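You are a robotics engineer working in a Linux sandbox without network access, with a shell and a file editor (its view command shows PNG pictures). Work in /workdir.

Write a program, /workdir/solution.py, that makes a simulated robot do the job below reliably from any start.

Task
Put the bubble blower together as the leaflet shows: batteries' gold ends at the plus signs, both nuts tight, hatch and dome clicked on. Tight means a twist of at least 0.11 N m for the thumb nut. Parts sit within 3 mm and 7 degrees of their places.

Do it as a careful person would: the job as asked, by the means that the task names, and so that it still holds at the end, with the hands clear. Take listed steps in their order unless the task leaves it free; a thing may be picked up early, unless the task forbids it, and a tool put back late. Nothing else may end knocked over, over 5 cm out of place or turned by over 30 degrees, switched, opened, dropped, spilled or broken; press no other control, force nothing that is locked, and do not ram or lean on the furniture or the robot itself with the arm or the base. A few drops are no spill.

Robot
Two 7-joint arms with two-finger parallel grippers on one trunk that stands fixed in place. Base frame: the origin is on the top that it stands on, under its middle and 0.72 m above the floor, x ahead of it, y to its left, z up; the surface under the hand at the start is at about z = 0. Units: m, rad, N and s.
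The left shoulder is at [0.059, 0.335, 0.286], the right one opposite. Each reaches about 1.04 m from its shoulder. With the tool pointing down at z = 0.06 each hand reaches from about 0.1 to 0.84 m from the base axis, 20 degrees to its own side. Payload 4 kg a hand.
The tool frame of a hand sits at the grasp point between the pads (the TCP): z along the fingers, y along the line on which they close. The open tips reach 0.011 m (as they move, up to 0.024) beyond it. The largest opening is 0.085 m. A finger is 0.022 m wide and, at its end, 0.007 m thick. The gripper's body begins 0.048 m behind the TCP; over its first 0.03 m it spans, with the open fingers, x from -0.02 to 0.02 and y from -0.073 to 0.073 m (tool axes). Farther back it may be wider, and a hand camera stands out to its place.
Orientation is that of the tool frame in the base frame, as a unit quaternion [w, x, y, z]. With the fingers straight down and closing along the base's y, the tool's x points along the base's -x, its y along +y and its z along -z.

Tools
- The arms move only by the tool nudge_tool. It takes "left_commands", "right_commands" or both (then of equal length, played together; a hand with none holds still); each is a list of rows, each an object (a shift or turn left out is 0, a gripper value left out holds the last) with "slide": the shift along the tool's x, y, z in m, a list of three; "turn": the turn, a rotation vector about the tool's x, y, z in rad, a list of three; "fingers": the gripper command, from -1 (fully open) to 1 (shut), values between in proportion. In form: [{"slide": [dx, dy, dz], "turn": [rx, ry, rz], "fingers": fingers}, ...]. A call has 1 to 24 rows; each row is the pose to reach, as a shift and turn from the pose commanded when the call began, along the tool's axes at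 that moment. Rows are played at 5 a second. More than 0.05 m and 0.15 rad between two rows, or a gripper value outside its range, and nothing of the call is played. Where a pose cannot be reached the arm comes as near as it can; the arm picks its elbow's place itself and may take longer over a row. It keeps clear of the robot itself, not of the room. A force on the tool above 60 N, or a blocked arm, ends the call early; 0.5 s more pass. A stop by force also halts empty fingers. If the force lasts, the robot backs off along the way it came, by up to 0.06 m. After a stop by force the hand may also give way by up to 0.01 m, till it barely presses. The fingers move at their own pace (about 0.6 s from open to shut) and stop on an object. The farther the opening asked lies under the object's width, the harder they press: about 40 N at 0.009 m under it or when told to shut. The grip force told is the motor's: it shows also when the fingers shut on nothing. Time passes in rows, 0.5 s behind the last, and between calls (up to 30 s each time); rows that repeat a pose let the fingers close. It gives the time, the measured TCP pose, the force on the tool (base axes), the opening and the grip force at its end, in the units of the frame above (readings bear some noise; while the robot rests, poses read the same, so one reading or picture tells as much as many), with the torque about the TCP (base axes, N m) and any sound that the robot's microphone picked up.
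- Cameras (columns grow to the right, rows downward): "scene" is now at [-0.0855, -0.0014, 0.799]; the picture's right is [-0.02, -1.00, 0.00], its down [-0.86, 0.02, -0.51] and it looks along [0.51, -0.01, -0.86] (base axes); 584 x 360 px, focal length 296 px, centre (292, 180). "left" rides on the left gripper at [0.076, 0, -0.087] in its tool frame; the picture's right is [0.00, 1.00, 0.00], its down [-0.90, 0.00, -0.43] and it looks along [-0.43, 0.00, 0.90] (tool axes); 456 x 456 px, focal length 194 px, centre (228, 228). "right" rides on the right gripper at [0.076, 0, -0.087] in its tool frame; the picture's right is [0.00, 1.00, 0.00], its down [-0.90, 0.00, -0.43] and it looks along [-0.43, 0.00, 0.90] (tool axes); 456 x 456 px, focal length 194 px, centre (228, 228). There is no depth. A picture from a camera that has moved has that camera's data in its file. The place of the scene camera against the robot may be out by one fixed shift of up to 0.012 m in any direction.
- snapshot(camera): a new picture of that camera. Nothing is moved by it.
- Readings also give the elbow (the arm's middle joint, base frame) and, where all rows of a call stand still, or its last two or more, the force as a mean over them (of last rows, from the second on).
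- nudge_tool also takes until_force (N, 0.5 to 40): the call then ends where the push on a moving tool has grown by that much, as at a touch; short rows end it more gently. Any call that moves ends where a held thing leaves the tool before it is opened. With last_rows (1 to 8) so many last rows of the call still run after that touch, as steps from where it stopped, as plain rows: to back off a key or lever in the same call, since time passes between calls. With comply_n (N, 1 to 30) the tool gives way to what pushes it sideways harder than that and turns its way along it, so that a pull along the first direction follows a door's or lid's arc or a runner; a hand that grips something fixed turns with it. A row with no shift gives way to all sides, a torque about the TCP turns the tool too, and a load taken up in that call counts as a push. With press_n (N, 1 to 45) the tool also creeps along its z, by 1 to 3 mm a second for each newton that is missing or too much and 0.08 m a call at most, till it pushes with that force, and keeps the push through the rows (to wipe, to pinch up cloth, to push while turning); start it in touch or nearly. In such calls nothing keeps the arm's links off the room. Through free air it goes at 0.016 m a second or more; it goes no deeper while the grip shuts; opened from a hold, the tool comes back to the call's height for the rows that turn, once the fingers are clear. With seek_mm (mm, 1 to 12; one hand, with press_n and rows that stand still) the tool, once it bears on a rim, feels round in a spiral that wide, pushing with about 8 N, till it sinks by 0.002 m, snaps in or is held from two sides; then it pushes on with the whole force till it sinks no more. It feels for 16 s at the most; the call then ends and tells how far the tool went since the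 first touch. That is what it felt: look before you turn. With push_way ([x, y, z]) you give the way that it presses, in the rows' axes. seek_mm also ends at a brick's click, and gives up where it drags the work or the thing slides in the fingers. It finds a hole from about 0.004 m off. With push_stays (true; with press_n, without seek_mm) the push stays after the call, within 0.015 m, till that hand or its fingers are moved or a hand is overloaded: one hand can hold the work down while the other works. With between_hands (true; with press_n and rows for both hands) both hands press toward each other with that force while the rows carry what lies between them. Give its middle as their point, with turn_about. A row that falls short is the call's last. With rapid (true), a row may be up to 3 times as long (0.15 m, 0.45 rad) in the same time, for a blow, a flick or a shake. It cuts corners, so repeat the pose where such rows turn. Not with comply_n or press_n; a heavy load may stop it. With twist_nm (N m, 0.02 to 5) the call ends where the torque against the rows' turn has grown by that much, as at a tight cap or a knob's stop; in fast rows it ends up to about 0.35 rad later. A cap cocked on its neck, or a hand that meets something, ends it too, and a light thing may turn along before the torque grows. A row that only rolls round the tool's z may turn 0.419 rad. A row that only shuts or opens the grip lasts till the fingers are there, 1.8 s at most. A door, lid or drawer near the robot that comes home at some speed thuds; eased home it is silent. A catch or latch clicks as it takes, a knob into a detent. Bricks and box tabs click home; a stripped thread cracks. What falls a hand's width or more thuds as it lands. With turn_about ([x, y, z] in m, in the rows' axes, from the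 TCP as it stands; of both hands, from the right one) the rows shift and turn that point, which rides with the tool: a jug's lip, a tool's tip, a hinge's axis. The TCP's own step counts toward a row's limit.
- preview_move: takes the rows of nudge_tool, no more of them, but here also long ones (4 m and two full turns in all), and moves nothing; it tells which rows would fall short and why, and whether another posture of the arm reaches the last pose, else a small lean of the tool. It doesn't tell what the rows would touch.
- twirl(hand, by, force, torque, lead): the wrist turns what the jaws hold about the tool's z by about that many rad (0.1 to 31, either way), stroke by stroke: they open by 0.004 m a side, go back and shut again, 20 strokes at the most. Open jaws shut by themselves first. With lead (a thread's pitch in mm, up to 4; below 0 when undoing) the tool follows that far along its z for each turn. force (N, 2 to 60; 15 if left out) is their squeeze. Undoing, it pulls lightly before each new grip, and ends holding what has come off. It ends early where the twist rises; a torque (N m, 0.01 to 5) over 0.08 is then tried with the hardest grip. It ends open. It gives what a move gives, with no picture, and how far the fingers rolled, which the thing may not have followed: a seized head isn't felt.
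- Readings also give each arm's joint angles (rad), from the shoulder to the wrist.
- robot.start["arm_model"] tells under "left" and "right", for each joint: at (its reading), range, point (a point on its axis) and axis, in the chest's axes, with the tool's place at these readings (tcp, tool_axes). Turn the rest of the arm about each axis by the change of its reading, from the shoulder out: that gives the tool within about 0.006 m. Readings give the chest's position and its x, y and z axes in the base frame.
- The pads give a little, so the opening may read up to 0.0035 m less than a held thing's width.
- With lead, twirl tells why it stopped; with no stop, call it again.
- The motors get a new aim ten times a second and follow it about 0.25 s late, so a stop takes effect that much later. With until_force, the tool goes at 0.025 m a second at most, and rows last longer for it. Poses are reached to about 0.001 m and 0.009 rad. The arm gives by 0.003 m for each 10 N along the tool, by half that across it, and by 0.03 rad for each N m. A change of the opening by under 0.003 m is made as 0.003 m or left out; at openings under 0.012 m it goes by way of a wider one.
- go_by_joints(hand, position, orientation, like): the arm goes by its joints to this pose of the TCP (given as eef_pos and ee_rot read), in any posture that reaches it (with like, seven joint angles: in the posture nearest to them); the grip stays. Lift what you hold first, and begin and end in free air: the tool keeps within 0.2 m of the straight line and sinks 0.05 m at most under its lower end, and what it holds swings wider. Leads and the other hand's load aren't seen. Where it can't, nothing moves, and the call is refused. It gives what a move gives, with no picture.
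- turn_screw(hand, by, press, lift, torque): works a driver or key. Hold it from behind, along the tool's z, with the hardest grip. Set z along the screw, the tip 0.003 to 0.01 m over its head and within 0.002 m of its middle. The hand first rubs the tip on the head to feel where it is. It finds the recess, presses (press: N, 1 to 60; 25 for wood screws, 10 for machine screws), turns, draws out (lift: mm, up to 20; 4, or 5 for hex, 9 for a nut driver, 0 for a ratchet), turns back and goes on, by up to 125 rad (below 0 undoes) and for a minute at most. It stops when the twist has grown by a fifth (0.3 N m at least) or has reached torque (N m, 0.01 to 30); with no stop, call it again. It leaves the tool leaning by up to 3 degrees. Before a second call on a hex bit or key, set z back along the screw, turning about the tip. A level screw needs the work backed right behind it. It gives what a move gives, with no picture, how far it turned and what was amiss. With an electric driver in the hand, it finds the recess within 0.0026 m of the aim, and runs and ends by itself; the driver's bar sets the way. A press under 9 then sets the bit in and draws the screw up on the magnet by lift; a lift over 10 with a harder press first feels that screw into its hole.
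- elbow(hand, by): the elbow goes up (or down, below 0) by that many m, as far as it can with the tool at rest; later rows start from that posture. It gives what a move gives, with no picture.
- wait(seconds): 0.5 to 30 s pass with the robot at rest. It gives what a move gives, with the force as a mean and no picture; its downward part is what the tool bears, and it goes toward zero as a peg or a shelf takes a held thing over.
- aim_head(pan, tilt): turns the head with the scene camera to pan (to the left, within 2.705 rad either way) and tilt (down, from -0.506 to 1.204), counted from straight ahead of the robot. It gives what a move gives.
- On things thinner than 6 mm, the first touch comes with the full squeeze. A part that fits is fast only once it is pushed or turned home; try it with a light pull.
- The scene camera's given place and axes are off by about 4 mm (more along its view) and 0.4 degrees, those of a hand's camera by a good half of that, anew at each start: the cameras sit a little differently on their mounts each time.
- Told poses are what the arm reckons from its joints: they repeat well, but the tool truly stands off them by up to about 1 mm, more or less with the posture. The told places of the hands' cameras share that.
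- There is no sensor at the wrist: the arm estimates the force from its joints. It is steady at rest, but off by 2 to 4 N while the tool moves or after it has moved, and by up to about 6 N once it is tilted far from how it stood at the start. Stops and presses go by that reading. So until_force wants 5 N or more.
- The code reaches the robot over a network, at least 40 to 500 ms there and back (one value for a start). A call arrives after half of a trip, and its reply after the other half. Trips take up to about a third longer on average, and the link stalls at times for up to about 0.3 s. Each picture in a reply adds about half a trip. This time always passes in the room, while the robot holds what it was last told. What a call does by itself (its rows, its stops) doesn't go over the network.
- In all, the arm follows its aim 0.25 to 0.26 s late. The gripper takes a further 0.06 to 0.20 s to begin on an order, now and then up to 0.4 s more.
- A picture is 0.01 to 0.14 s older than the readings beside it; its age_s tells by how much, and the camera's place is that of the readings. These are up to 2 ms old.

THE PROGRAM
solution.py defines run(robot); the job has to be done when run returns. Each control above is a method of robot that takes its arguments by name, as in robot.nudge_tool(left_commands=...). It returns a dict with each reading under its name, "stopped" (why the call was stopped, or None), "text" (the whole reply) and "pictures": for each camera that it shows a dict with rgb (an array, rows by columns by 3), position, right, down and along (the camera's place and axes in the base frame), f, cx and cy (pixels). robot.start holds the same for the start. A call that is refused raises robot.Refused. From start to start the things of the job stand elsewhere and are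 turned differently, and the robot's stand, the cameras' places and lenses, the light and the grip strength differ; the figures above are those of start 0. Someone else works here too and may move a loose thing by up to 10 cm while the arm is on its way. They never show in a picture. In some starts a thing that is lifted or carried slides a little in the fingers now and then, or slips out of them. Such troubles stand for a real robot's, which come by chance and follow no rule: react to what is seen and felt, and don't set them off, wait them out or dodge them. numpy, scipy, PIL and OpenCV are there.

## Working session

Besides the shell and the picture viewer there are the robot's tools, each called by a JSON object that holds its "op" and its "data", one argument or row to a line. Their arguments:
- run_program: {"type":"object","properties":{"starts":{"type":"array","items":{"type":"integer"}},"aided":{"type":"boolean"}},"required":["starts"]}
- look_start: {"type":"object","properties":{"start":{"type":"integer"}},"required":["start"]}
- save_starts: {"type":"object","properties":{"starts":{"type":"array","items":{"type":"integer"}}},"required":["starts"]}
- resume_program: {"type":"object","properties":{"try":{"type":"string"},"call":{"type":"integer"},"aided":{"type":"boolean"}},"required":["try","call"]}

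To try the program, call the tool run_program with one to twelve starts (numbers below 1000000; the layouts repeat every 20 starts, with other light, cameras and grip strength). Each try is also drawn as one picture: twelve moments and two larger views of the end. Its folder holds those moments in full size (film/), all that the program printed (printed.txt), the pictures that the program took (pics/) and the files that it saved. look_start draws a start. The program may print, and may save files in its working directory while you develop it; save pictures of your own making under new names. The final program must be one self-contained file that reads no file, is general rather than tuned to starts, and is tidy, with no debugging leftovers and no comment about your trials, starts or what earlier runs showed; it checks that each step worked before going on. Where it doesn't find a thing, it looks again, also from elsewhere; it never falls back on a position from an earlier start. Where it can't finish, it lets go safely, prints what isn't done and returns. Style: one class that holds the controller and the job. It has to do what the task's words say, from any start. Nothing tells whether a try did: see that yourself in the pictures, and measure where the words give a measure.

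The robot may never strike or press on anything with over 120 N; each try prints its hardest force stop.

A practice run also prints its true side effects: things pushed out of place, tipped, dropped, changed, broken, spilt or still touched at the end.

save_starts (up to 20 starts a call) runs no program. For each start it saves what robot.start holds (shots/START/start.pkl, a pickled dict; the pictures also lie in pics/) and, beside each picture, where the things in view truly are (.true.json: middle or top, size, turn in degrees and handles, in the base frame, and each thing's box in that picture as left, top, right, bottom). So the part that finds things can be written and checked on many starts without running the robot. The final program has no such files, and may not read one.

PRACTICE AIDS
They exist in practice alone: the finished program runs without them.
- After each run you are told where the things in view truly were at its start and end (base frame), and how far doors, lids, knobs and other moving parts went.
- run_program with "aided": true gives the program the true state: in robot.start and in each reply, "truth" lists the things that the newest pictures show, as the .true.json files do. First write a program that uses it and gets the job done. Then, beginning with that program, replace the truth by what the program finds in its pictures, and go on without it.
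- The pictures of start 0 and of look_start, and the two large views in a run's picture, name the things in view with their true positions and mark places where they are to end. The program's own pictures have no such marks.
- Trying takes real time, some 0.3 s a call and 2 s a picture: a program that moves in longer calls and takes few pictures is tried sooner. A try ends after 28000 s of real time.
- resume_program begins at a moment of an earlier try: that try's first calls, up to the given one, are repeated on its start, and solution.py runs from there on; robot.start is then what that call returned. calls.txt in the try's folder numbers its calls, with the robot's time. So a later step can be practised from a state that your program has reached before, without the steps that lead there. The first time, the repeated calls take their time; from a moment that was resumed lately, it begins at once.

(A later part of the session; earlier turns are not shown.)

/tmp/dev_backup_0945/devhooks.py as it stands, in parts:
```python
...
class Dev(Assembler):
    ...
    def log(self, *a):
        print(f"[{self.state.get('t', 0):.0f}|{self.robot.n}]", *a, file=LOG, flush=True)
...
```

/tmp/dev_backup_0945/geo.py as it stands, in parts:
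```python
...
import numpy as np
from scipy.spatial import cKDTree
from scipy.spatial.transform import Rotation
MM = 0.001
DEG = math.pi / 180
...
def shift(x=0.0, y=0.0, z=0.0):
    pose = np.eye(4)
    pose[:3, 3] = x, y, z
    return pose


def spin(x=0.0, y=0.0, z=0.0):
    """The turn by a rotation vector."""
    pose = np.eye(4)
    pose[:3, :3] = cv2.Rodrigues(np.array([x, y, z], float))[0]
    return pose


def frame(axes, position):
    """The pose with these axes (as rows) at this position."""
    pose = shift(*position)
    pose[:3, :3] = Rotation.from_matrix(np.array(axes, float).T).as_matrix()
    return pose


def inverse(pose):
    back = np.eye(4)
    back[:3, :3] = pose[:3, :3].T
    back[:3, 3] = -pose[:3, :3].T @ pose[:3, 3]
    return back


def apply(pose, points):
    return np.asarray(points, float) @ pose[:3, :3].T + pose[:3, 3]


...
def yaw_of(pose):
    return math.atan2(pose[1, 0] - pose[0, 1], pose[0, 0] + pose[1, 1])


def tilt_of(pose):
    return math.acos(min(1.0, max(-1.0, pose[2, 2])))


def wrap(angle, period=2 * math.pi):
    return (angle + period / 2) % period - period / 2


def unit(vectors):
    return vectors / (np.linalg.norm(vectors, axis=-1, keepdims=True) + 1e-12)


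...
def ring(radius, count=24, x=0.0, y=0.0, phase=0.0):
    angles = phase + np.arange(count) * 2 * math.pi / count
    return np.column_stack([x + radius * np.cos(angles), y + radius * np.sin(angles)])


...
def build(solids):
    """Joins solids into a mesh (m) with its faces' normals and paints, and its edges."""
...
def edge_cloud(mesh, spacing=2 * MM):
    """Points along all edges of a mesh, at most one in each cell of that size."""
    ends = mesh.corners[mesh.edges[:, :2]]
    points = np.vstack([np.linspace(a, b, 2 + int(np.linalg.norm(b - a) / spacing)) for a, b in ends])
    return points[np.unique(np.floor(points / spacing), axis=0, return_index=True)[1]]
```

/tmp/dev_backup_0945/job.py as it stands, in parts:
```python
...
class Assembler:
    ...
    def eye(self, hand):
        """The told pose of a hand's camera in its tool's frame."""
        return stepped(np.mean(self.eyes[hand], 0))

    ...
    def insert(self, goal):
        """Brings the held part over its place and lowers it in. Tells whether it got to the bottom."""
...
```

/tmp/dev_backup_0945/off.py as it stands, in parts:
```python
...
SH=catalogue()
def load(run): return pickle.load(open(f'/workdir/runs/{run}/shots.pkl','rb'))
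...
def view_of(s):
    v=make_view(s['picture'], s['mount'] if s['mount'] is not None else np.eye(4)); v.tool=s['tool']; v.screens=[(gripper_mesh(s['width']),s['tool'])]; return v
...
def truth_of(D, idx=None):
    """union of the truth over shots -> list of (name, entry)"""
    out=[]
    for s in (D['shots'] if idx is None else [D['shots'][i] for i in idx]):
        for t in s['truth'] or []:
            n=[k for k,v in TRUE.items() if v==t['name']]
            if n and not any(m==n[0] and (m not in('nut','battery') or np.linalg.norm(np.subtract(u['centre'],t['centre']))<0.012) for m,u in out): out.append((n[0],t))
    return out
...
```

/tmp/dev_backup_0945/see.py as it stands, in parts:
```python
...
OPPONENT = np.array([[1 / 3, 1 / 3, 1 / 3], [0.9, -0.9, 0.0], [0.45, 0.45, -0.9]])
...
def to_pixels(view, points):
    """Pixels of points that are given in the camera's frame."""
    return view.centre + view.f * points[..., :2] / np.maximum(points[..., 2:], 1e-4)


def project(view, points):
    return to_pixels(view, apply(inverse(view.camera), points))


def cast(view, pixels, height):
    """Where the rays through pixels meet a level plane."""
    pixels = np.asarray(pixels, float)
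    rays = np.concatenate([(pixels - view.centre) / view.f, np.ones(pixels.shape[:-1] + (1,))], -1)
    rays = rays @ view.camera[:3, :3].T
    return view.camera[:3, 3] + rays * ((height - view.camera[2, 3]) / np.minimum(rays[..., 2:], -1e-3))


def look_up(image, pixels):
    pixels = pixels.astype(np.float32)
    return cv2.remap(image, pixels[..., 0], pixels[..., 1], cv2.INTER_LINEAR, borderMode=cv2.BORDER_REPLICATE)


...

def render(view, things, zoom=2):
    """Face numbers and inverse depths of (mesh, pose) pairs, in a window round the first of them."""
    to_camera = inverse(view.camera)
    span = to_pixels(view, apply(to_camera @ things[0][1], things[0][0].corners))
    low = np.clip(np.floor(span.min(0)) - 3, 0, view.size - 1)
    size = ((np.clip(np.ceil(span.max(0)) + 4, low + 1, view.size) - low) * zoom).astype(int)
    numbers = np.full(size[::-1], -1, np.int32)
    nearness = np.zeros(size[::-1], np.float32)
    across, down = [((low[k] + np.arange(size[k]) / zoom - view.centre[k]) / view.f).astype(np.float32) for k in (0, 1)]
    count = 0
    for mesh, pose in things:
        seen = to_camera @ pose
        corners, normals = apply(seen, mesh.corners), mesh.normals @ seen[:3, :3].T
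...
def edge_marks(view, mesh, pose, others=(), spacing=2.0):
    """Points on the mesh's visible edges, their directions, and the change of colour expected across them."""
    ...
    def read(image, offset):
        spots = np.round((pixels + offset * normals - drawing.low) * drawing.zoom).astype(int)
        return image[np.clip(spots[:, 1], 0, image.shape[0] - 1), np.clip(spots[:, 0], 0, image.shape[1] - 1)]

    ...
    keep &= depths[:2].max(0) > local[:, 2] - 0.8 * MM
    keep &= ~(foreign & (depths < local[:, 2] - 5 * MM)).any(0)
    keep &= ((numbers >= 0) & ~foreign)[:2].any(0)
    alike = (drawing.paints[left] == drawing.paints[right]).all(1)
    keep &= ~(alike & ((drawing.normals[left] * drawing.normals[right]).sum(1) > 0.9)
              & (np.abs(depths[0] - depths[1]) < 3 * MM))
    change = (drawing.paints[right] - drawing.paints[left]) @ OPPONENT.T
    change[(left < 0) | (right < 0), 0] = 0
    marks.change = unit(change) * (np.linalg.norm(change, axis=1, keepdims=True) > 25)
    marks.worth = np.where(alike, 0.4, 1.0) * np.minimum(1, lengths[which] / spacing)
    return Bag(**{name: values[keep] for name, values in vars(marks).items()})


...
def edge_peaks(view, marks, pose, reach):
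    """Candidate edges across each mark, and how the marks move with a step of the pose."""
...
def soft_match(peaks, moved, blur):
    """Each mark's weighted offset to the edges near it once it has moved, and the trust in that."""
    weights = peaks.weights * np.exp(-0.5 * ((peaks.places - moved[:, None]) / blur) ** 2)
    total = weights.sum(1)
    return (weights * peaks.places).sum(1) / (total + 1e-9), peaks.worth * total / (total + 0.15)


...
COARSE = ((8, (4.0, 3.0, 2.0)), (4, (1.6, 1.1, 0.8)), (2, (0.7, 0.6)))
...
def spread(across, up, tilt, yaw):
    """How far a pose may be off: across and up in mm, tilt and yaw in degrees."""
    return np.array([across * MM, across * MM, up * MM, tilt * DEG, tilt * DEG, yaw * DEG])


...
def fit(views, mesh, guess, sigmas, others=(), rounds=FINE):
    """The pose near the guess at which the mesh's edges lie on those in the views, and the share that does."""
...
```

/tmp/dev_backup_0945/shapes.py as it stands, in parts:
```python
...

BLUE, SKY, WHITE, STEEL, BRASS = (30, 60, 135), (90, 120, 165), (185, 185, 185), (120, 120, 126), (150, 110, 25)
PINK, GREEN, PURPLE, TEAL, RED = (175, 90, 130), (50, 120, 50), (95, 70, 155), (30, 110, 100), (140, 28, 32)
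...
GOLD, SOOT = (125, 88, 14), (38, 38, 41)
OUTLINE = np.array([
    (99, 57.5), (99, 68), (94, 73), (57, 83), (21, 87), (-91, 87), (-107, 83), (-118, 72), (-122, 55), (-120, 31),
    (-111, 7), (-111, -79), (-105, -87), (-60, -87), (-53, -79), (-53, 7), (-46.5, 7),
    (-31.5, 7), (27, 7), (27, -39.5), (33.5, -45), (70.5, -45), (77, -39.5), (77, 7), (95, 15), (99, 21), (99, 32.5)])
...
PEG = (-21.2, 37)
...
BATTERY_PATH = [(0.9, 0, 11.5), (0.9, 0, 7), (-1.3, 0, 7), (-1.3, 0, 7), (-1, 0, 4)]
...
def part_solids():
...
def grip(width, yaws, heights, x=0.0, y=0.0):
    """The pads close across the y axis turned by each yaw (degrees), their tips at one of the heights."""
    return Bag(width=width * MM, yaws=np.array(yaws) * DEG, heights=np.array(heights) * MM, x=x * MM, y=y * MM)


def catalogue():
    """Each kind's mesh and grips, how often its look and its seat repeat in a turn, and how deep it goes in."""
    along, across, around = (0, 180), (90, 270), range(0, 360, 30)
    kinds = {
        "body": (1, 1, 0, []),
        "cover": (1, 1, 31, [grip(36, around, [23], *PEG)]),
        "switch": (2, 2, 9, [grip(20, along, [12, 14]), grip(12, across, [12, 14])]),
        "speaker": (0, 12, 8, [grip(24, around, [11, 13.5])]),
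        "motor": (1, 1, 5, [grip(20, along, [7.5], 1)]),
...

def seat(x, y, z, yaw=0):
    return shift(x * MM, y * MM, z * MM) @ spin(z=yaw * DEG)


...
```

```bash
cd /workdir && python - <<'EOF'
import re
s=open('dev/shapes.py').read()
a=s.index('BLUE, SKY, WHITE'); b=s.index('OUTLINE = ')
s=s[:a]+'''# Paints are given for a picture in which the mat has a brightness of 100.
BLUE, SKY, WHITE, STEEL, BRASS = (40, 71, 146), (77, 105, 153), (175, 175, 175), (110, 110, 114), (113, 89, 34)
PINK, GREEN, PURPLE, TEAL, RED = (168, 105, 134), (58, 105, 60), (84, 74, 120), (40, 88, 86), (117, 35, 37)
YELLOW, ORANGE, BLACK, SLATE, JADE = (149, 124, 40), (146, 80, 35), (30, 30, 32), (70, 70, 75), (48, 103, 68)
GOLD, SOOT = (97, 76, 21), (40, 40, 43)
'''+s[b:]
a=s.index('def catalogue'); b=s.index('def seat(')
s=s[:a]+'''def pinch(width, way, low, high):
    """Two faces that can be gripped along an axis, or a cylinder round one (capital), and the patch between them."""
    axis = "xyz".index(way.lower())
    ways = np.eye(3)[[axis]] if way.islower() else np.insert(ring(1, 24)[:12], axis, 0, axis=1)
    steps = [np.linspace(a, b, 1 + round((b - a) / 1.5)) for a, b in zip(low, high)]
    return Bag(width=width * MM, ways=ways, patch=np.array(list(itertools.product(*steps))) * MM)


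def round_pinch(width, low, high):
    return pinch(width, "Z", (0, 0, low), (0, 0, high))


def box_pinches(width, depth, low, high):
    return [pinch(width, "x", (0, -depth / 2, low), (0, depth / 2, high)),
            pinch(depth, "y", (-width / 2, 0, low), (width / 2, 0, high))]


def kind(looks, seats, depth, grips, pinches, rolls=1, count=1):
    """How often its look and its seat repeat in a turn about z (0: round), and its look about x; how deep it goes in."""
    return Bag(looks=looks, seats=seats, depth=depth * MM, grips=grips, pinches=pinches, rolls=rolls, count=count)


def catalogue():
    """Each kind's mesh, with the grips for putting it in and the pinches for picking it up when it lies askew."""
    along, across, around = (0, 180), (90, 270), range(0, 360, 30)
    hub = round_pinch(12, 6, 17)
    kinds = {
        "body": kind(1, 1, 0, [], []),
        "cover": kind(1, 1, 31, [grip(36, around, [23], *PEG)], [pinch(36, "Z", (*PEG, 21), (*PEG, 31))]),
        "switch": kind(2, 2, 9, [grip(20, along, [12, 14]), grip(12, across, [12, 14])], box_pinches(12, 20, 0, 21)),
        "speaker": kind(0, 12, 8, [grip(24, around, [11, 13.5])],
                        [round_pinch(24, 0, 20), pinch(20, "z", (-8, -8, 10), (8, 8, 10))]),
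        "motor": kind(1, 1, 5, [grip(20, along, [7.5], 1)],
                      [pinch(20, "y", (-12, 0, 0), (12, 0, 15)), pinch(15.5, "z", (-12, -10, 7.7), (12, 10, 7.7)),
                       pinch(54.5, "x", (14.3, -2, 5.8), (14.3, 2, 9.8))], rolls=2),
        "nozzle": kind(1, 1, 12, [grip(36, along, [13.5], 5)],
                       [pinch(36, "y", (0, 0, 0), (4, 0, 27)), pinch(28, "X", (22, 0, 13.5), (28, 0, 13.5)),
                        pinch(28, "x", (14, -10, 3.5), (14, 10, 23.5))], rolls=2),
        "tank": kind(2, 2, 9, [grip(34, along, [13.5]), grip(32, across, [13.5])], box_pinches(32, 34, 0, 21)),
        "pump": kind(2, 2, 9, [grip(16, along, [12, 14]), grip(20, across, [12, 14])], box_pinches(20, 16, 0, 21)),
        "trigger": kind(1, 1, 21, [grip(13, around, [12.5, 16])],
                        [round_pinch(13, 0, 25), pinch(12, "x", (0, -39, 0), (0, -7, 10)),
                         pinch(10, "z", (-6, -39, 5), (6, -7, 5))]),
        "fan": kind(16, 16, 13, [grip(32, range(15, 360, 30), [7.5])], [round_pinch(44, 0, 6), round_pinch(32, 6, 16)]),
        "small gear": kind(8, 8, 13, [grip(12, around, [7.5])], [hub, round_pinch(23.5, 0, 6)]),
        "large gear": kind(12, 12, 13, [grip(12, around, [7.5])], [hub, round_pinch(34, 0, 6)]),
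        "battery": kind(1, 1, 10, [grip(14, along, [3.5])], [pinch(14, "X", (-23, 0, 7), (23, 0, 7))], rolls=0, count=2),
        "nut": kind(6, 12, 11, [grip(26.7, range(0, 360, 60), [4])],
                    [round_pinch(26, 0, 14), pinch(15, "z", (-9, -9, 7.4), (9, 9, 7.4))], count=2),
        "dome": kind(0, 12, 10, [grip(32.8, around, [3])], [round_pinch(32.8, 0, 9)]),
        "hatch": kind(2, 2, 5, [grip(12, across, [8.5])], box_pinches(12, 32, 7, 19) + box_pinches(48, 64, 5, 7)),
    }
    shapes = {}
    for name, solids in part_solids().items():
        mesh = shapes[name] = Bag(name=name, **vars(build(solids)), **vars(kinds[name]), aspects=None)
        mesh.path = np.array(BATTERY_PATH) * MM if name == "battery" else np.outer([mesh.depth + 1.5 * MM, 0], [0, 0, 1])
        mesh.box = np.array([mesh.corners.min(0), mesh.corners.max(0)])
        mesh.middle = mesh.box.mean(0)
        mesh.radius = np.linalg.norm(mesh.corners - mesh.middle, axis=1).max()
        mesh.palette, mesh.shades = np.unique(mesh.paints, axis=0, return_inverse=True)
        mesh.cloud = edge_cloud(mesh)
    return shapes


'''+s[b:]
open('dev/shapes.py','w').write(s)
s=open('dev/geo.py').read()
s=s.replace("from scipy.spatial import cKDTree","from scipy import sparse\nfrom scipy.spatial import cKDTree")
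open('dev/geo.py','w').write(s)
s=open('dev/see.py').read()
s=s.replace('''def render(view, things, zoom=2):
    """Face numbers and inverse depths of (mesh, pose) pairs, in a window round the first of them."""
    to_camera = inverse(view.camera)
    span = to_pixels(view, apply(to_camera @ things[0][1], things[0][0].corners))
''','''def render(view, things, zoom=2, whole=False):
    """Face numbers and inverse depths of (mesh, pose) pairs, in a window round the first or in the whole picture."""
    to_camera = inverse(view.camera)
    span = np.array([[0, 0], view.size]) if whole else project(view, apply(things[0][1], things[0][0].corners))
''')
s=s.replace("keepdims=True) > 25)","keepdims=True) > 22)")
open('dev/see.py','w').write(s)
EOF
cat > dev/find.py <<'EOF'


# ---------------------------------------------------------------- finding things in pictures

MAT_TOP = 0.006
MAT = np.array([[0.077, -0.21], [0.963, 0.147]])
BENCH = np.array([[0.0, -0.235], [1.05, 0.40]])
CELL = 1.5 * MM
BEARINGS = 8


def inside(box, points, margin=0.0):
    return ((points[..., :2] > box[0] + margin) & (points[..., :2] < box[1] - margin)).all(-1)


def widen(mask, pixels):
    return cv2.dilate(mask.astype(np.float32), np.ones((2 * pixels + 1,) * 2))


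def is_grey(paint):
    return np.ptp(paint) < 10


def likeness(view, paint):
    """How well each pixel fits a paint, from 0 to 1."""
    key = tuple(paint)
    if key not in view.likes:
        tone = OPPONENT @ paint
        tint = complex(*tone[1:]) / (tone[0] + 21)
        if is_grey(paint):
            misfit = (np.abs(view.tints) / 0.16) ** 2 + (np.log(view.light / float(tone[0] + 10)) / 0.5) ** 2
        else:
            error = view.tints / tint - 1
            misfit = (error.real / 0.33) ** 2 + (error.imag / (0.06 + 0.035 / abs(tint))) ** 2
        view.likes[key] = np.exp(-misfit ** 2 / 4).astype(np.float32)
    return view.likes[key]


def measure(view):
    """Adds to a view each pixel's tint and brightness against the mat, and how well it passes for the bare bench."""
    tones = view.tones
    floor = cast(view, np.stack(np.meshgrid(*map(np.arange, view.size)), -1), 0.0)
    view.clear = 1 - widen(render(view, view.screens, 1, True).numbers >= 0, 4)
    bare = inside(BENCH, floor, 0.03) & (np.hypot(tones[..., 1], tones[..., 2]) < 0.1 * tones[..., 0]) & (view.clear > 0)
    level = np.median((tones[..., 0] / np.where(inside(MAT, floor), 1, 1.87))[bare]) if bare.sum() > 500 else 70
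    tones = tones * np.float32(100 / level)
    view.light, view.likes = tones[..., 0] + 10, {}
    view.tints = (tones[..., 1] + 1j * tones[..., 2]) / (tones[..., 0] + 21)
    around = cv2.medianBlur(np.clip(view.light / 1.5, 1, 255).astype(np.uint8), 61) * np.float32(1.5)
    contrast = np.log(view.light / around)
    misfit = (np.abs(view.tints) / 0.16) ** 2 + (contrast / np.where(contrast > 0, 0.2, 0.5)) ** 2
    view.bench = np.exp(-misfit ** 2 / 4).astype(np.float32)


def explain(view, known):
    """Notes for each pixel how well the bench or one of the known (mesh, pose) pairs accounts for it."""
    if not hasattr(view, "bench"):
        measure(view)
    view.plain, view.covered = view.bench, np.zeros_like(view.bench)
    if known:
        drawing = render(view, known, 1, True)
        palette, shades = np.unique(drawing.paints, axis=0, return_inverse=True)
        shades = np.where(drawing.numbers < 0, -1, shades.ravel()[drawing.numbers])
        view.plain, view.covered = view.bench * widen(shades < 0, 2), widen(shades >= 0, 4)
        for shade in np.unique(shades[shades >= 0]):
            view.plain = np.maximum(view.plain, likeness(view, palette[shade]) * widen(shades == shade, 3))
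    view.plain = np.minimum(1, np.maximum(view.plain, likeness(view, BLUE) * view.covered))


def sample(view, image, points):
    """An image's values at a grid of points, and how freely the view shows each of them."""
    local = apply(inverse(view.camera), points)
    pixels = to_pixels(view, local)
    shown = (local[..., 2] > 0.04) & ((pixels > 1) & (pixels < view.size - 2)).all(-1)
    pixels = np.clip(pixels, 0, view.size)
    return look_up(image, pixels), look_up(view.clear, pixels) * shown * np.minimum(1, 0.25 / np.abs(local[..., 2])) ** 2


def chart(views, images, grid):
    """The mean of the views' images at a grid of points."""
    values, weights = np.moveaxis([sample(view, image, grid) for view, image in zip(views, images)], 1, 0)
    return (values * weights).sum(0) / (weights.sum(0) + 0.15)


def level_grid(box, height, step):
    x, y = np.meshgrid(*(np.arange(low, high, step) for low, high in box.T))
    return np.stack([x, y, np.full_like(x, height)], -1)


def evidence(view, mesh):
    """Pixels that have the mesh's main paint and are not accounted for; for a grey mesh also corners on the bench."""
    paint = mesh.paints[0]
    if not is_grey(paint):
        return likeness(view, paint) * (1 - view.plain)
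    greyness = np.exp(-(np.abs(view.tints) / 0.16) ** 4 / 4).astype(np.float32)
    corners = cv2.cornerMinEigenVal(np.log(view.light), 7) * (1 - view.covered) * (1 - widen(1 - greyness, 5))
    own = np.max([likeness(view, paint) for paint in mesh.palette], 0)
    return np.maximum(own * (1 - view.plain), 0.6 * corners / (corners + 0.001))


def likely_spots(views, mesh, box, heights, count):
    """The points in a region of the bench at which the views show most evidence of the mesh."""
    step, images = 3 * MM, [evidence(view, mesh) for view in views]
    grids = np.array([level_grid(box, height, step) for height in heights])
    charts = np.array([cv2.GaussianBlur(chart(views, images, grid) ** 2, (0, 0), 0.45 * mesh.radius / step) for grid in grids])
    spots = []
    while len(spots) < count and charts.max() > 0.004:
        spots.append(grids[np.unravel_index(charts.argmax(), charts.shape)])
        charts[np.linalg.norm((grids - spots[-1])[..., :2], axis=-1) < 1.2 * mesh.radius] = 0
    return spots


def sphere(count):
    """Directions spread evenly."""
    z = 1 - (2 * np.arange(count) + 1) / count
    angles = np.arange(count) * math.pi * (3 - math.sqrt(5))
    return np.column_stack([np.sqrt(1 - z ** 2) * np.cos(angles), np.sqrt(1 - z ** 2) * np.sin(angles), z])


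def facing(way):
    """Axes (as rows) whose third one points this way."""
    side = unit(np.cross([0.31, 0.95, 0.02], way))
    return np.array([side, np.cross(way, side), way])


def face_marks(view, mesh, pose, others=(), zoom=1):
    """Points all over the mesh's visible faces (its own frame), and the place of each one's paint in its palette."""
    drawing = render(view, [(mesh, pose), *others, *view.screens], zoom)
    rows, columns = np.nonzero((drawing.numbers >= 0) & (drawing.numbers < len(mesh.faces)))
    rays = np.column_stack([(np.column_stack([columns, rows]) / zoom + drawing.low - view.centre) / view.f, np.ones(len(rows))])
    points = apply(inverse(pose) @ view.camera, rays / drawing.nearness[rows, columns, None])
    return points, mesh.shades.ravel()[drawing.numbers[rows, columns]]


def aspects_of(mesh, count=70):
    """Marks on the edges and faces that the mesh shows from each of many sides, with the mm or mm2 each stands for."""
    if not mesh.aspects:
        sides, found = sphere(110), []
        for side in sides:
            view = Bag(camera=frame(facing(-side), mesh.middle + 0.3 * side), f=300.0, size=np.array([120, 120]),
                       centre=np.array([60.0, 60.0]), screens=[])
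            marks, (points, shades) = edge_marks(view, mesh, np.eye(4)), face_marks(view, mesh, np.eye(4))
            on_edges = np.searchsorted(np.cumsum(marks.worth), (np.arange(count) + 0.5) / count * marks.worth.sum())
            on_faces = ((np.arange(count) * 0.618034) % 1 * len(points)).astype(int)
            found.append((np.vstack([marks.points[on_edges], points[on_faces]]) - mesh.middle, marks.ways[on_edges],
                          shades[on_faces], np.repeat([2 * marks.worth.sum(), FACE_WORTH * len(points)], count) / count))
        points, ways, shades, weights = map(np.array, zip(*found))
        mesh.aspects = Bag(sides=sides, points=points, ways=ways, shades=shades, weights=weights)
    return mesh.aspects


FACE_WORTH = 0.12
EDGE_TOLL = 0.45


def attitudes(mesh):
    """Rotation matrices that cover the ways in which the mesh can lie and look different."""
    turns = []
    for tilt in range(0, 181, 15):
        count = max(1, round(24 * math.sin(tilt * DEG) / (mesh.looks or 24)))
        for bearing in np.arange(count) * 2 * math.pi / count / (mesh.looks or 1):
            lean = spin(y=tilt * DEG) @ spin(z=bearing)
            if mesh.rolls == 1 or lean[2, 2] > -0.01 and (mesh.rolls or abs(lean[2, 1]) < 0.01):
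                turns += [(spin(z=yaw * DEG) @ lean)[:3, :3] for yaw in range(0, 360, 15)]
    return np.array(turns)


def righted(mesh, pose):
    """Of the poses in which the mesh looks the same, the most upright one."""
    if mesh.rolls == 1:
        return pose
    roll = math.atan2(-pose[2, 1], pose[2, 2])
    if mesh.rolls:
        roll -= wrap(roll, 2 * math.pi / mesh.rolls)
    return pose @ shift(*mesh.middle) @ spin(x=roll) @ shift(*-mesh.middle)


def features(view, mesh, spot, axes, half):
    """Maps round a spot, square to the line of sight: edges by bearing, then what each of the mesh's paints gains."""
    cells = np.arange(-half, half + 1) * CELL
    grid = spot + cells[None, :, None] * axes[0] + cells[:, None, None] * axes[1]
    tones, shown = sample(view, view.tones, grid)
    slopes = [cv2.Sobel(tones, cv2.CV_32F, *way) / (4 * (tones[..., :1] + 15)) for way in ((1, 0), (0, 1))]
    bearings = ring(1, 2 * BEARINGS)[:BEARINGS]
    sizes = np.array([np.linalg.norm(slopes[1] * x - slopes[0] * y, axis=2) for x, y in bearings])
    sizes *= (sizes / (sizes.max(0) + 1e-6)) ** 4
    maps = [size ** 2 / (size ** 2 + 0.12 ** 2) - EDGE_TOLL for size in sizes]
    maps += [sample(view, likeness(view, paint) - view.plain, grid)[0] for paint in mesh.palette]
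    return np.array([cv2.GaussianBlur(layer, (0, 0), 0.6) for layer in maps]) * (shown > 0)


def search(views, mesh, spot, ceiling, count=6):
    """The best distinct poses of the mesh near a spot, with its foot between the table and a ceiling."""
    aspects, turns = aspects_of(mesh), attitudes(mesh)
    reach, size = math.ceil((0.4 * mesh.radius + 5 * MM) / CELL), math.ceil(mesh.radius / CELL)
    across = np.arange(2 - reach, reach - 1) * CELL
    offsets = np.array(list(itertools.product(across, across, np.arange(-9, 10, 3) * MM)))
    tables = []
    for view in views:
        axes = facing(unit(spot - view.camera[:3, 3]))
        maps = features(view, mesh, spot, axes, size + reach)
        windows = np.lib.stride_tricks.sliding_window_view(maps, (2 * reach + 1,) * 2, (1, 2))
        seen = axes @ turns
        side = (-seen[:, 2] @ aspects.sides.T).argmax(1)
        flat = seen[:, :2].transpose(0, 2, 1)
        cells, ways = np.rint(aspects.points[side] @ flat / CELL).astype(int) + size, aspects.ways[side] @ flat
        bearings = np.rint(np.arctan2(ways[..., 1], ways[..., 0]) / math.pi * BEARINGS).astype(int) % BEARINGS
        index = np.ravel_multi_index((np.hstack([bearings, BEARINGS + aspects.shades[side]]), cells[..., 1], cells[..., 0]),
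                                     windows.shape[:3], "clip")
        marks = sparse.csr_matrix((aspects.weights[side].ravel().astype(np.float32), index.ravel(),
                                   np.arange(len(turns) + 1) * index.shape[1]), (len(turns), np.prod(windows.shape[:3])))
        moved = np.clip(np.rint(offsets @ axes[:2].T / CELL).astype(int) + reach, 0, 2 * reach)
        tables.append((marks @ windows.reshape(marks.shape[1], -1), moved[:, 1] * (2 * reach + 1) + moved[:, 0]))
    best = np.argsort(-sum(table.max(1) for table, _ in tables))[:500]
    scores = sum(table[best][:, moved] for table, moved in tables)
    feet = spot[2] + offsets[:, 2] + (turns[best, 2] @ (mesh.corners - mesh.middle).T).min(1)[:, None]
    scores[(feet < -2.5 * MM) | (feet > ceiling + 2.5 * MM)] = -np.inf
    poses, clouds = [], []
    for k in np.argsort(-scores.max(1))[:120]:
        pose = frame(turns[best[k]].T, spot + offsets[scores[k].argmax()]) @ shift(*-mesh.middle)
        if len(poses) < count and all(differ(mesh, pose, other) > 25 * DEG for other in poses):
            poses.append(pose)
    return poses


def differ(mesh, one, other):
    """The angle between two poses of a mesh, apart from turns that leave its look the same."""
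    change = inverse(righted(mesh, one)) @ righted(mesh, other)
    return max(tilt_of(change), abs(wrap(yaw_of(change), 2 * math.pi / mesh.looks)) if mesh.looks else 0)


def judge(views, mesh, pose, others):
    """How much of the views the mesh accounts for at a pose: mm of edges and mm2 of faces, less those it gets wrong."""
    score, total = 0.0, 0.02
    for view in views:
        marks = edge_marks(view, mesh, pose, others)
        if len(marks.worth) > 8:
            scale = np.linalg.norm(apply(pose, mesh.middle) - view.camera[:3, 3]) / view.f / MM
            trust = soft_match(edge_peaks(view, marks, pose, 2), np.zeros(len(marks.worth)), 0.7)[1]
            points, shades = face_marks(view, mesh, pose, others)
            column, row = np.clip(np.rint(project(view, apply(pose, points))), 0, view.size - 1).astype(int).T
            gains = np.array([likeness(view, paint)[row, column] for paint in mesh.palette])
            gain = (gains[shades, np.arange(len(shades))] - view.plain[row, column]).sum()
            score += (2 * scale * (trust - EDGE_TOLL * marks.worth).sum() + FACE_WORTH * scale ** 2 * gain) / scale
            total += 1 / scale
    return score / total


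def best_views(views, point, radius, count=4):
    """The views that show all of a ball best."""
    probes = point + np.column_stack([ring(radius, 8), np.zeros(8)])
    shown = np.array([sample(view, view.clear, probes[None])[1].min() for view in views])
    return [views[k] for k in np.argsort(-shown)[:count] if shown[k] > 0.3 * shown.max() > 0]


def locate(views, mesh, spot, ceiling, others):
    """The pose near a spot that accounts best for the views, with its score and its share of matched edges."""
    views, found = best_views(views, spot, mesh.radius), []
    for guess in search(views, mesh, spot, ceiling) if views else []:
        pose, share = fit(views, mesh, guess, spread(2.5, 2.5, 8, 8), others)
        found.append(Bag(mesh=mesh, pose=righted(mesh, pose), share=share, score=judge(views, mesh, pose, others)))
    return sorted(found, key=lambda find: -find.score)


def locate_shell(views, mesh, height, others):
    """Poses of the body or the cover, lying flat at a height, at which its outline fits a blue area."""
    step, rim = 3 * MM, height + 16 * MM
    grid = level_grid(BENCH, rim, step)
    blue = chart(views, [np.maximum(likeness(view, BLUE), likeness(view, SKY)) * (1 - view.plain) for view in views], grid)
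    half = math.ceil(mesh.radius / step) + 3
    blue = np.pad(blue, half).astype(np.float32)
    scores = []
    for yaw in np.arange(0, 360, 5) * DEG:
        outline = (OUTLINE * MM - mesh.middle[:2]) @ spin(z=yaw)[:2, :2].T / step + half
        shape = cv2.fillPoly(np.zeros((2 * half + 1,) * 2, np.float32), [np.rint(outline * 16).astype(np.int32)], 1, shift=4)
        scores.append(cv2.matchTemplate(blue, (2 * shape - widen(shape, 4)) / shape.sum(), cv2.TM_CCORR))
    scores, found = np.array(scores), []
    while len(found) < 2 and scores.max() > 0.25:
        turn, row, column = np.unravel_index(scores.argmax(), scores.shape)
        spot = grid[row, column]
        scores[:, np.linalg.norm(grid - spot, axis=-1) < 0.08] = 0
        guess = shift(*spot[:2], height) @ spin(z=turn * 5 * DEG) @ shift(*-mesh.middle[:2])
        near = best_views(views, spot, 0.04, 3)
        pose, share = fit(near, mesh, guess, spread(6, 2, 1, 4), others, COARSE[:1] + COARSE)
        found.append(Bag(mesh=mesh, pose=pose, share=share, score=judge(near, mesh, pose, others)))
    return found
EOF
cat > /tmp/f1.py <<'EOF'
exec(open('/workdir/dev/off.py').read())
run=sys.argv[1]; D=load(run); TT=truth_of(D)
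print([ (t['centre'],t['size']) for s in D['shots'] for t in s['truth'] if 'board' in t['name']][:1])
views=[view_of(s) for s in D['shots'][1:]]
t0=time.time()
for v in views: explain(v,[])
print('explain',time.time()-t0)
def err(f):
    c=apply(f.pose,f.mesh.middle); L=[(np.linalg.norm(c[:2]-t['centre'][:2]),n,t) for n,t in TT]; d,n,t=min(L,key=lambda x:x[0])
    return f"{f.mesh.name:10s} sc {f.score:6.1f} sh {f.share:.2f} at {(c*1000).round()} yaw {yaw_of(f.pose)/DEG:.0f} tilt {tilt_of(f.pose)/DEG:.0f} | {n} d {d*1000:.0f} dz {(c[2]-t['centre'][2])*1000:.0f} yaw {t['yaw']} tilt {t['tilt']}"
known=[]
for n in ('body','cover'):
    F=locate_shell(views,SH[n],MAT_TOP,[])
    for f in F: print(err(f))
    known.append((SH[n],max(F,key=lambda f:f.share).pose))
print(time.time()-t0)
for v in views: explain(v,known)
for n in SH:
    if n in ('body','cover'): continue
    m=SH[n]; t1=time.time(); sp=likely_spots(views,m,BENCH,[0.013],4); t2=time.time(); aspects_of(m); t3=time.time()
    for p in sp:
        F=locate(views,m,p,MAT_TOP,[])
        if F: print(err(F[0]), [(round(f.score),round(tilt_of(f.pose)/DEG)) for f in F[1:]])
    print('   t',round(t2-t1,1),round(t3-t2,1),round(time.time()-t3,1),len(attitudes(m)))
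EOF
python /tmp/f1.py 023_start107
```

```text
[]
explain 0.40714073181152344
body       sc 5612.6 sh 0.74 at [513.  47.  30.] yaw 180 tilt 0 | body d 1 dz 1 yaw 180.0 tilt 0
body       sc 1954.9 sh 0.28 at [809.  78.  34.] yaw 103 tilt 2 | cover d 11 dz 8 yaw 103.0 tilt 0
cover      sc 3131.4 sh 0.45 at [524.  46.  23.] yaw 180 tilt 1 | body d 12 dz -6 yaw 180.0 tilt 0
cover      sc 4764.0 sh 0.77 at [813.  69.  27.] yaw 103 tilt 0 | cover d 1 dz 1 yaw 103.0 tilt 0
1.8209562301635742
switch     sc  179.2 sh 0.65 at [119. 162.   6.] yaw 55 tilt 99 | switch d 0 dz 0 yaw -42.0 tilt 90 [(178, 99), (167, 103), (167, 91), (165, 90), (154, 77)]
switch     sc  166.6 sh 0.58 at [120. 164.   5.] yaw 30 tilt 79 | switch d 2 dz -1 yaw -42.0 tilt 90 [(165, 89), (128, 92), (108, 124), (107, 95), (101, 81)]
switch     sc   77.9 sh 0.38 at [126. 155.  13.] yaw -71 tilt 136 | switch d 10 dz 7 yaw -42.0 tilt 90 [(69, 161), (64, 104), (61, 140), (59, 79), (56, 112)]
switch     sc  126.0 sh 0.47 at [116. 163.   7.] yaw 135 tilt 87 | switch d 3 dz 1 yaw -42.0 tilt 90 [(75, 105), (53, 92), (51, 91), (49, 93), (22, 87)]
   t 0.1 0.1 0.8 2208
speaker    sc   -2.6 sh 0.54 at [ 678. -221.   22.] yaw 3 tilt 76 | battery d 155 dz 9 yaw 180.0 tilt 9 [(-10, 60), (-11, 106), (-21, 164), (-22, 119), (-23, 61)]
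speaker    sc  -13.9 sh 0.29 at [ 519. -211.   16.] yaw -76 tilt 60 | motor d 222 dz 2 yaw -95.0 tilt 0 [(-16, 150), (-19, 103), (-23, 120), (-28, 137), (-34, 87)]
speaker    sc  -16.5 sh 0.49 at [ 659. -211.   17.] yaw 103 tilt 121 | battery d 157 dz 4 yaw 180.0 tilt 9 [(-18, 60), (-30, 120), (-33, 108), (-33, 137), (-36, 74)]
speaker    sc  -22.4 sh 0.39 at [ 417. -213.   14.] yaw 89 tilt 117 | nut d 136 dz -0 yaw -54.0 tilt 0 [(-26, 149), (-26, 68), (-37, 126), (-73, 106), (-75, 82)]
   t 0.1 0.2 0.3 312
motor      sc   41.5 sh 0.65 at [ 661. -227.   22.] yaw -26 tilt 73 | battery d 169 dz 9 yaw 180.0 tilt 9 [(7, 70), (2, 62), (0, 7), (-16, 71), (-20, 64)]
motor      sc   46.8 sh 0.66 at [ 526. -228.   21.] yaw -96 tilt 60 | motor d 238 dz 7 yaw -95.0 tilt 0 [(40, 89), (35, 57), (21, 83), (8, 62), (-15, 88)]
motor      sc   32.7 sh 0.42 at [ 424. -229.   23.] yaw -104 tilt 55 | nut d 150 dz 9 yaw -54.0 tilt 0 [(27, 90), (17, 45), (-10, 64), (-36, 89), (-50, 61)]
motor      sc    5.2 sh 0.44 at [ 579. -208.    7.] yaw -169 tilt 63 | battery d 214 dz -6 yaw 180.0 tilt 9 [(3, 89), (3, 89), (-6, 60), (-7, 35), (-7, 65)]
   t 0.1 0.2 1.5 2496
nozzle     sc  375.9 sh 0.79 at [259. -45.  19.] yaw 90 tilt 0 | nozzle d 1 dz -1 yaw 90.0 tilt 0 [(326, 67), (319, 24), (310, 29), (309, 59), (304, 87)]
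nozzle     sc   -5.7 sh 0.26 at [256. -63.  13.] yaw -71 tilt 84 | nozzle d 17 dz -7 yaw 90.0 tilt 0 [(-9, 11), (-14, 66), (-14, 63), (-18, 11), (-33, 75)]
nozzle     sc   68.3 sh 0.27 at [264. -56.  15.] yaw -40 tilt 63 | nozzle d 11 dz -5 yaw 90.0 tilt 0 [(57, 31), (57, 89), (53, 43), (51, 88), (49, 16)]
nozzle     sc   62.4 sh 0.30 at [257. -31.  22.] yaw 101 tilt 90 | nozzle d 15 dz 2 yaw 90.0 tilt 0 [(9, 88), (2, 60), (-18, 88), (-20, 59), (-32, 31)]
   t 0.1 0.4 3.1 2496
tank       sc  396.9 sh 0.76 at [271.  52.  19.] yaw -114 tilt 0 | tank d 1 dz -1 yaw -114.0 tilt 0 [(351, 0), (342, 179), (292, 178), (260, 157), (248, 153)]
tank       sc   41.2 sh 0.22 at [258.  55.  14.] yaw -103 tilt 96 | tank d 13 dz -6 yaw -114.0 tilt 0 [(29, 61), (14, 140), (9, 148), (-2, 104), (-14, 100)]
tank       sc  103.5 sh 0.28 at [263.  59.  16.] yaw 154 tilt 89 | tank d 11 dz -4 yaw -114.0 tilt 0 [(67, 138), (63, 90), (57, 124), (46, 115), (45, 116)]
tank       sc  -14.0 sh 0.17 at [271.  37.  18.] yaw 88 tilt 105 | tank d 14 dz -2 yaw -114.0 tilt 0 [(-17, 92), (-18, 90), (-33, 137), (-34, 152), (-70, 116)]
   t 0.1 0.2 2.3 2208
pump       sc  165.4 sh 0.75 at [266. 158.  16.] yaw 69 tilt 27 | pump d 1 dz -0 yaw -112.0 tilt 27 [(140, 152), (132, 118), (112, 74), (106, 151), (101, 168)]
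pump       sc   35.6 sh 0.38 at [266. 164.   8.] yaw 178 tilt 89 | pump d 7 dz -8 yaw -112.0 tilt 27 [(26, 4), (25, 77), (16, 134), (14, 105), (8, 133)]
pump       sc   29.7 sh 0.34 at [267. 146.  20.] yaw -47 tilt 148 | pump d 11 dz 4 yaw -112.0 tilt 27 [(24, 107), (22, 119), (17, 140), (3, 42), (-15, 168)]
pump       sc   23.2 sh 0.32 at [261. 161.   7.] yaw -169 tilt 113 | pump d 6 dz -9 yaw -112.0 tilt 27 [(21, 90), (17, 115), (14, 91), (11, 112), (1, 90)]
   t 0.1 0.2 1.2 2208
trigger    sc  188.8 sh 0.53 at [ 668. -214.   19.] yaw -61 tilt 102 | battery d 155 dz 6 yaw 180.0 tilt 9 [(172, 90), (168, 25), (161, 101), (129, 62), (127, 61)]
trigger    sc  184.9 sh 0.40 at [ 528. -220.   11.] yaw -90 tilt 103 | motor d 234 dz -3 yaw -95.0 tilt 0 [(183, 94), (164, 24), (148, 152), (142, 114), (128, 58)]
trigger    sc  193.4 sh 0.55 at [ 428. -213.   19.] yaw 104 tilt 59 | nut d 146 dz 5 yaw -54.0 tilt 0 [(188, 62), (174, 134), (155, 61), (154, 152), (151, 61)]
trigger    sc  215.3 sh 0.54 at [ 588. -212.   23.] yaw 101 tilt 63 | battery d 209 dz 10 yaw 180.0 tilt 9 [(198, 63), (170, 56), (168, 150), (165, 133), (156, 119)]
   t 0.1 0.2 2.0 4416
fan        sc  384.5 sh 0.72 at [331.  39.  14.] yaw -180 tilt 1 | fan d 1 dz -1 yaw 180.0 tilt 0 [(332, 179), (306, 27), (274, 32), (227, 136), (214, 151)]
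fan        sc   55.9 sh 0.40 at [344.  39.  21.] yaw 47 tilt 79 | fan d 14 dz 6 yaw 180.0 tilt 0 [(35, 80), (32, 91), (8, 104), (0, 73), (-10, 103)]
fan        sc   69.6 sh 0.39 at [331.  52.  21.] yaw 103 tilt 62 | fan d 14 dz 6 yaw 180.0 tilt 0 [(46, 123), (44, 118), (40, 91), (22, 105), (10, 135)]
fan        sc    7.1 sh 0.36 at [334.  24.  22.] yaw -45 tilt 76 | fan d 14 dz 7 yaw 180.0 tilt 0 [(0, 78), (-13, 75), (-21, 118), (-35, 116), (-36, 122)]
   t 0.1 0.6 0.9 336
small gear sc   45.0 sh 0.29 at [ 297. -150.   15.] yaw 94 tilt 133 | nut d 1 dz 1 yaw -54.0 tilt 0 [(43, 134), (37, 102), (37, 103), (36, 103), (35, 121)]
small gear sc   77.8 sh 0.28 at [ 229. -109.   17.] yaw -107 tilt 105 | nut d 1 dz 3 yaw 64.0 tilt 0 [(70, 101), (66, 128), (64, 89), (62, 114), (58, 133)]
small gear sc   39.1 sh 0.26 at [ 607. -132.   14.] yaw 44 tilt 135 | battery d 155 dz 1 yaw 180.0 tilt 9 [(39, 85), (34, 120), (34, 59), (30, 72), (23, 116)]
small gear sc  150.3 sh 0.71 at [230. 108.  14.] yaw 174 tilt 1 | small gear d 1 dz -1 yaw -97.0 tilt 0 [(100, 94), (94, 59), (92, 45), (82, 102), (81, 120)]
   t 0.1 0.3 0.7 600
large gear sc  195.2 sh 0.74 at [342. 151.  13.] yaw 111 tilt 19 | large gear d 1 dz -0 yaw 143.0 tilt 18 [(125, 36), (110, 150), (95, 76), (81, 138), (64, 136)]
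large gear sc   61.8 sh 0.40 at [342. 156.   8.] yaw 49 tilt 3 | large gear d 6 dz -5 yaw 143.0 tilt 18 [(49, 47), (34, 76), (18, 138), (10, 110), (1, 122)]
large gear sc   46.0 sh 0.40 at [333. 146.  14.] yaw 180 tilt 79 | large gear d 9 dz 1 yaw 143.0 tilt 18 [(19, 61), (15, 90), (12, 73), (7, 121), (-7, 120)]
large gear sc   77.2 sh 0.44 at [344. 152.   9.] yaw 40 tilt 148 | large gear d 3 dz -4 yaw 143.0 tilt 18 [(56, 42), (40, 36), (27, 3), (17, 105), (4, 138)]
   t 0.1 0.3 1.0 432
battery    sc  141.3 sh 0.74 at [757. -86.  11.] yaw -180 tilt 1 | battery d 2 dz -2 yaw 180.0 tilt 9 [(100, 16), (61, 27), (44, 54), (44, 1), (18, 60)]
battery    sc  124.7 sh 0.74 at [842. -86.  12.] yaw 180 tilt 2 | battery d 2 dz -1 yaw 180.0 tilt 9 [(86, 9), (39, 1), (30, 26), (11, 28), (-4, 2)]
battery    sc   16.6 sh 0.41 at [782. -87.   7.] yaw -3 tilt 12 | battery d 27 dz -6 yaw 180.0 tilt 9 [(-26, 24), (-34, 27), (-44, 8), (-45, 43), (-78, 3)]
battery    sc   12.8 sh 0.38 at [869. -87.   7.] yaw -3 tilt 14 | battery d 29 dz -6 yaw 180.0 tilt 9 [(-15, 12), (-56, 27), (-68, 27), (-74, 0), (-84, 15)]
   t 0.1 0.3 0.9 240
nut        sc  152.9 sh 0.78 at [ 297. -149.   12.] yaw -116 tilt 1 | nut d 1 dz -2 yaw -54.0 tilt 0 [(153, 179), (145, 1), (144, 22), (134, 46), (133, 25)]
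nut        sc  212.8 sh 0.80 at [ 230. -108.   12.] yaw -127 tilt 178 | nut d 1 dz -2 yaw 64.0 tilt 0 [(209, 0), (208, 7), (203, 178), (201, 2), (194, 162)]
nut        sc  108.6 sh 0.47 at [ 604. -137.   13.] yaw -169 tilt 28 | battery d 159 dz 0 yaw 180.0 tilt 9 [(106, 42), (105, 138), (102, 48), (101, 132), (98, 130)]
nut        sc   46.3 sh 0.36 at [230. 108.  10.] yaw -118 tilt 95 | small gear d 1 dz -5 yaw -97.0 tilt 0 [(46, 87), (43, 92), (43, 94), (33, 90), (29, 66)]
   t 0.0 0.2 0.6 768
dome       sc  200.5 sh 0.77 at [ 607. -140.    7.] yaw 72 tilt 173 | battery d 158 dz -6 yaw 180.0 tilt 9 [(196, 6), (195, 156), (187, 26), (183, 32), (182, 132)]
dome       sc  117.1 sh 0.45 at [ 296. -151.    6.] yaw -89 tilt 7 | nut d 2 dz -8 yaw -54.0 tilt 0 [(111, 154), (105, 32), (85, 26), (81, 158), (81, 135)]
dome       sc  114.7 sh 0.43 at [ 232. -104.   13.] yaw 16 tilt 79 | nut d 4 dz -1 yaw 64.0 tilt 0 [(96, 115), (86, 9), (84, 154), (79, 178), (73, 156)]
dome       sc    3.7 sh 0.37 at [234. 102.  13.] yaw -163 tilt 90 | small gear d 6 dz -2 yaw -97.0 tilt 0 [(-11, 68), (-20, 93), (-26, 115), (-26, 88), (-29, 102)]
   t 0.1 0.4 0.6 312
hatch      sc  778.8 sh 0.83 at [165. -41.   7.] yaw -20 tilt 180 | hatch d 1 dz -9 yaw -90.0 tilt 0 [(751, 0), (632, 162), (518, 151), (475, 147), (454, 33)]
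hatch      sc   62.3 sh 0.25 at [193. -42.  22.] yaw 92 tilt 138 | hatch d 28 dz 6 yaw -90.0 tilt 0 [(47, 134), (37, 135), (30, 132), (22, 136), (17, 29)]
hatch      sc   20.0 sh 0.16 at [137. -49.   8.] yaw -73 tilt 3 | hatch d 29 dz -8 yaw -90.0 tilt 0 [(18, 4), (-2, 179), (-9, 32), (-13, 4), (-90, 147)]
hatch      sc  171.0 sh 0.33 at [175. -19.  21.] yaw -179 tilt 33 | hatch d 25 dz 5 yaw -90.0 tilt 0 [(157, 154), (115, 105), (80, 134), (68, 134), (65, 135)]
   t 0.0 0.1 2.5 2208
```

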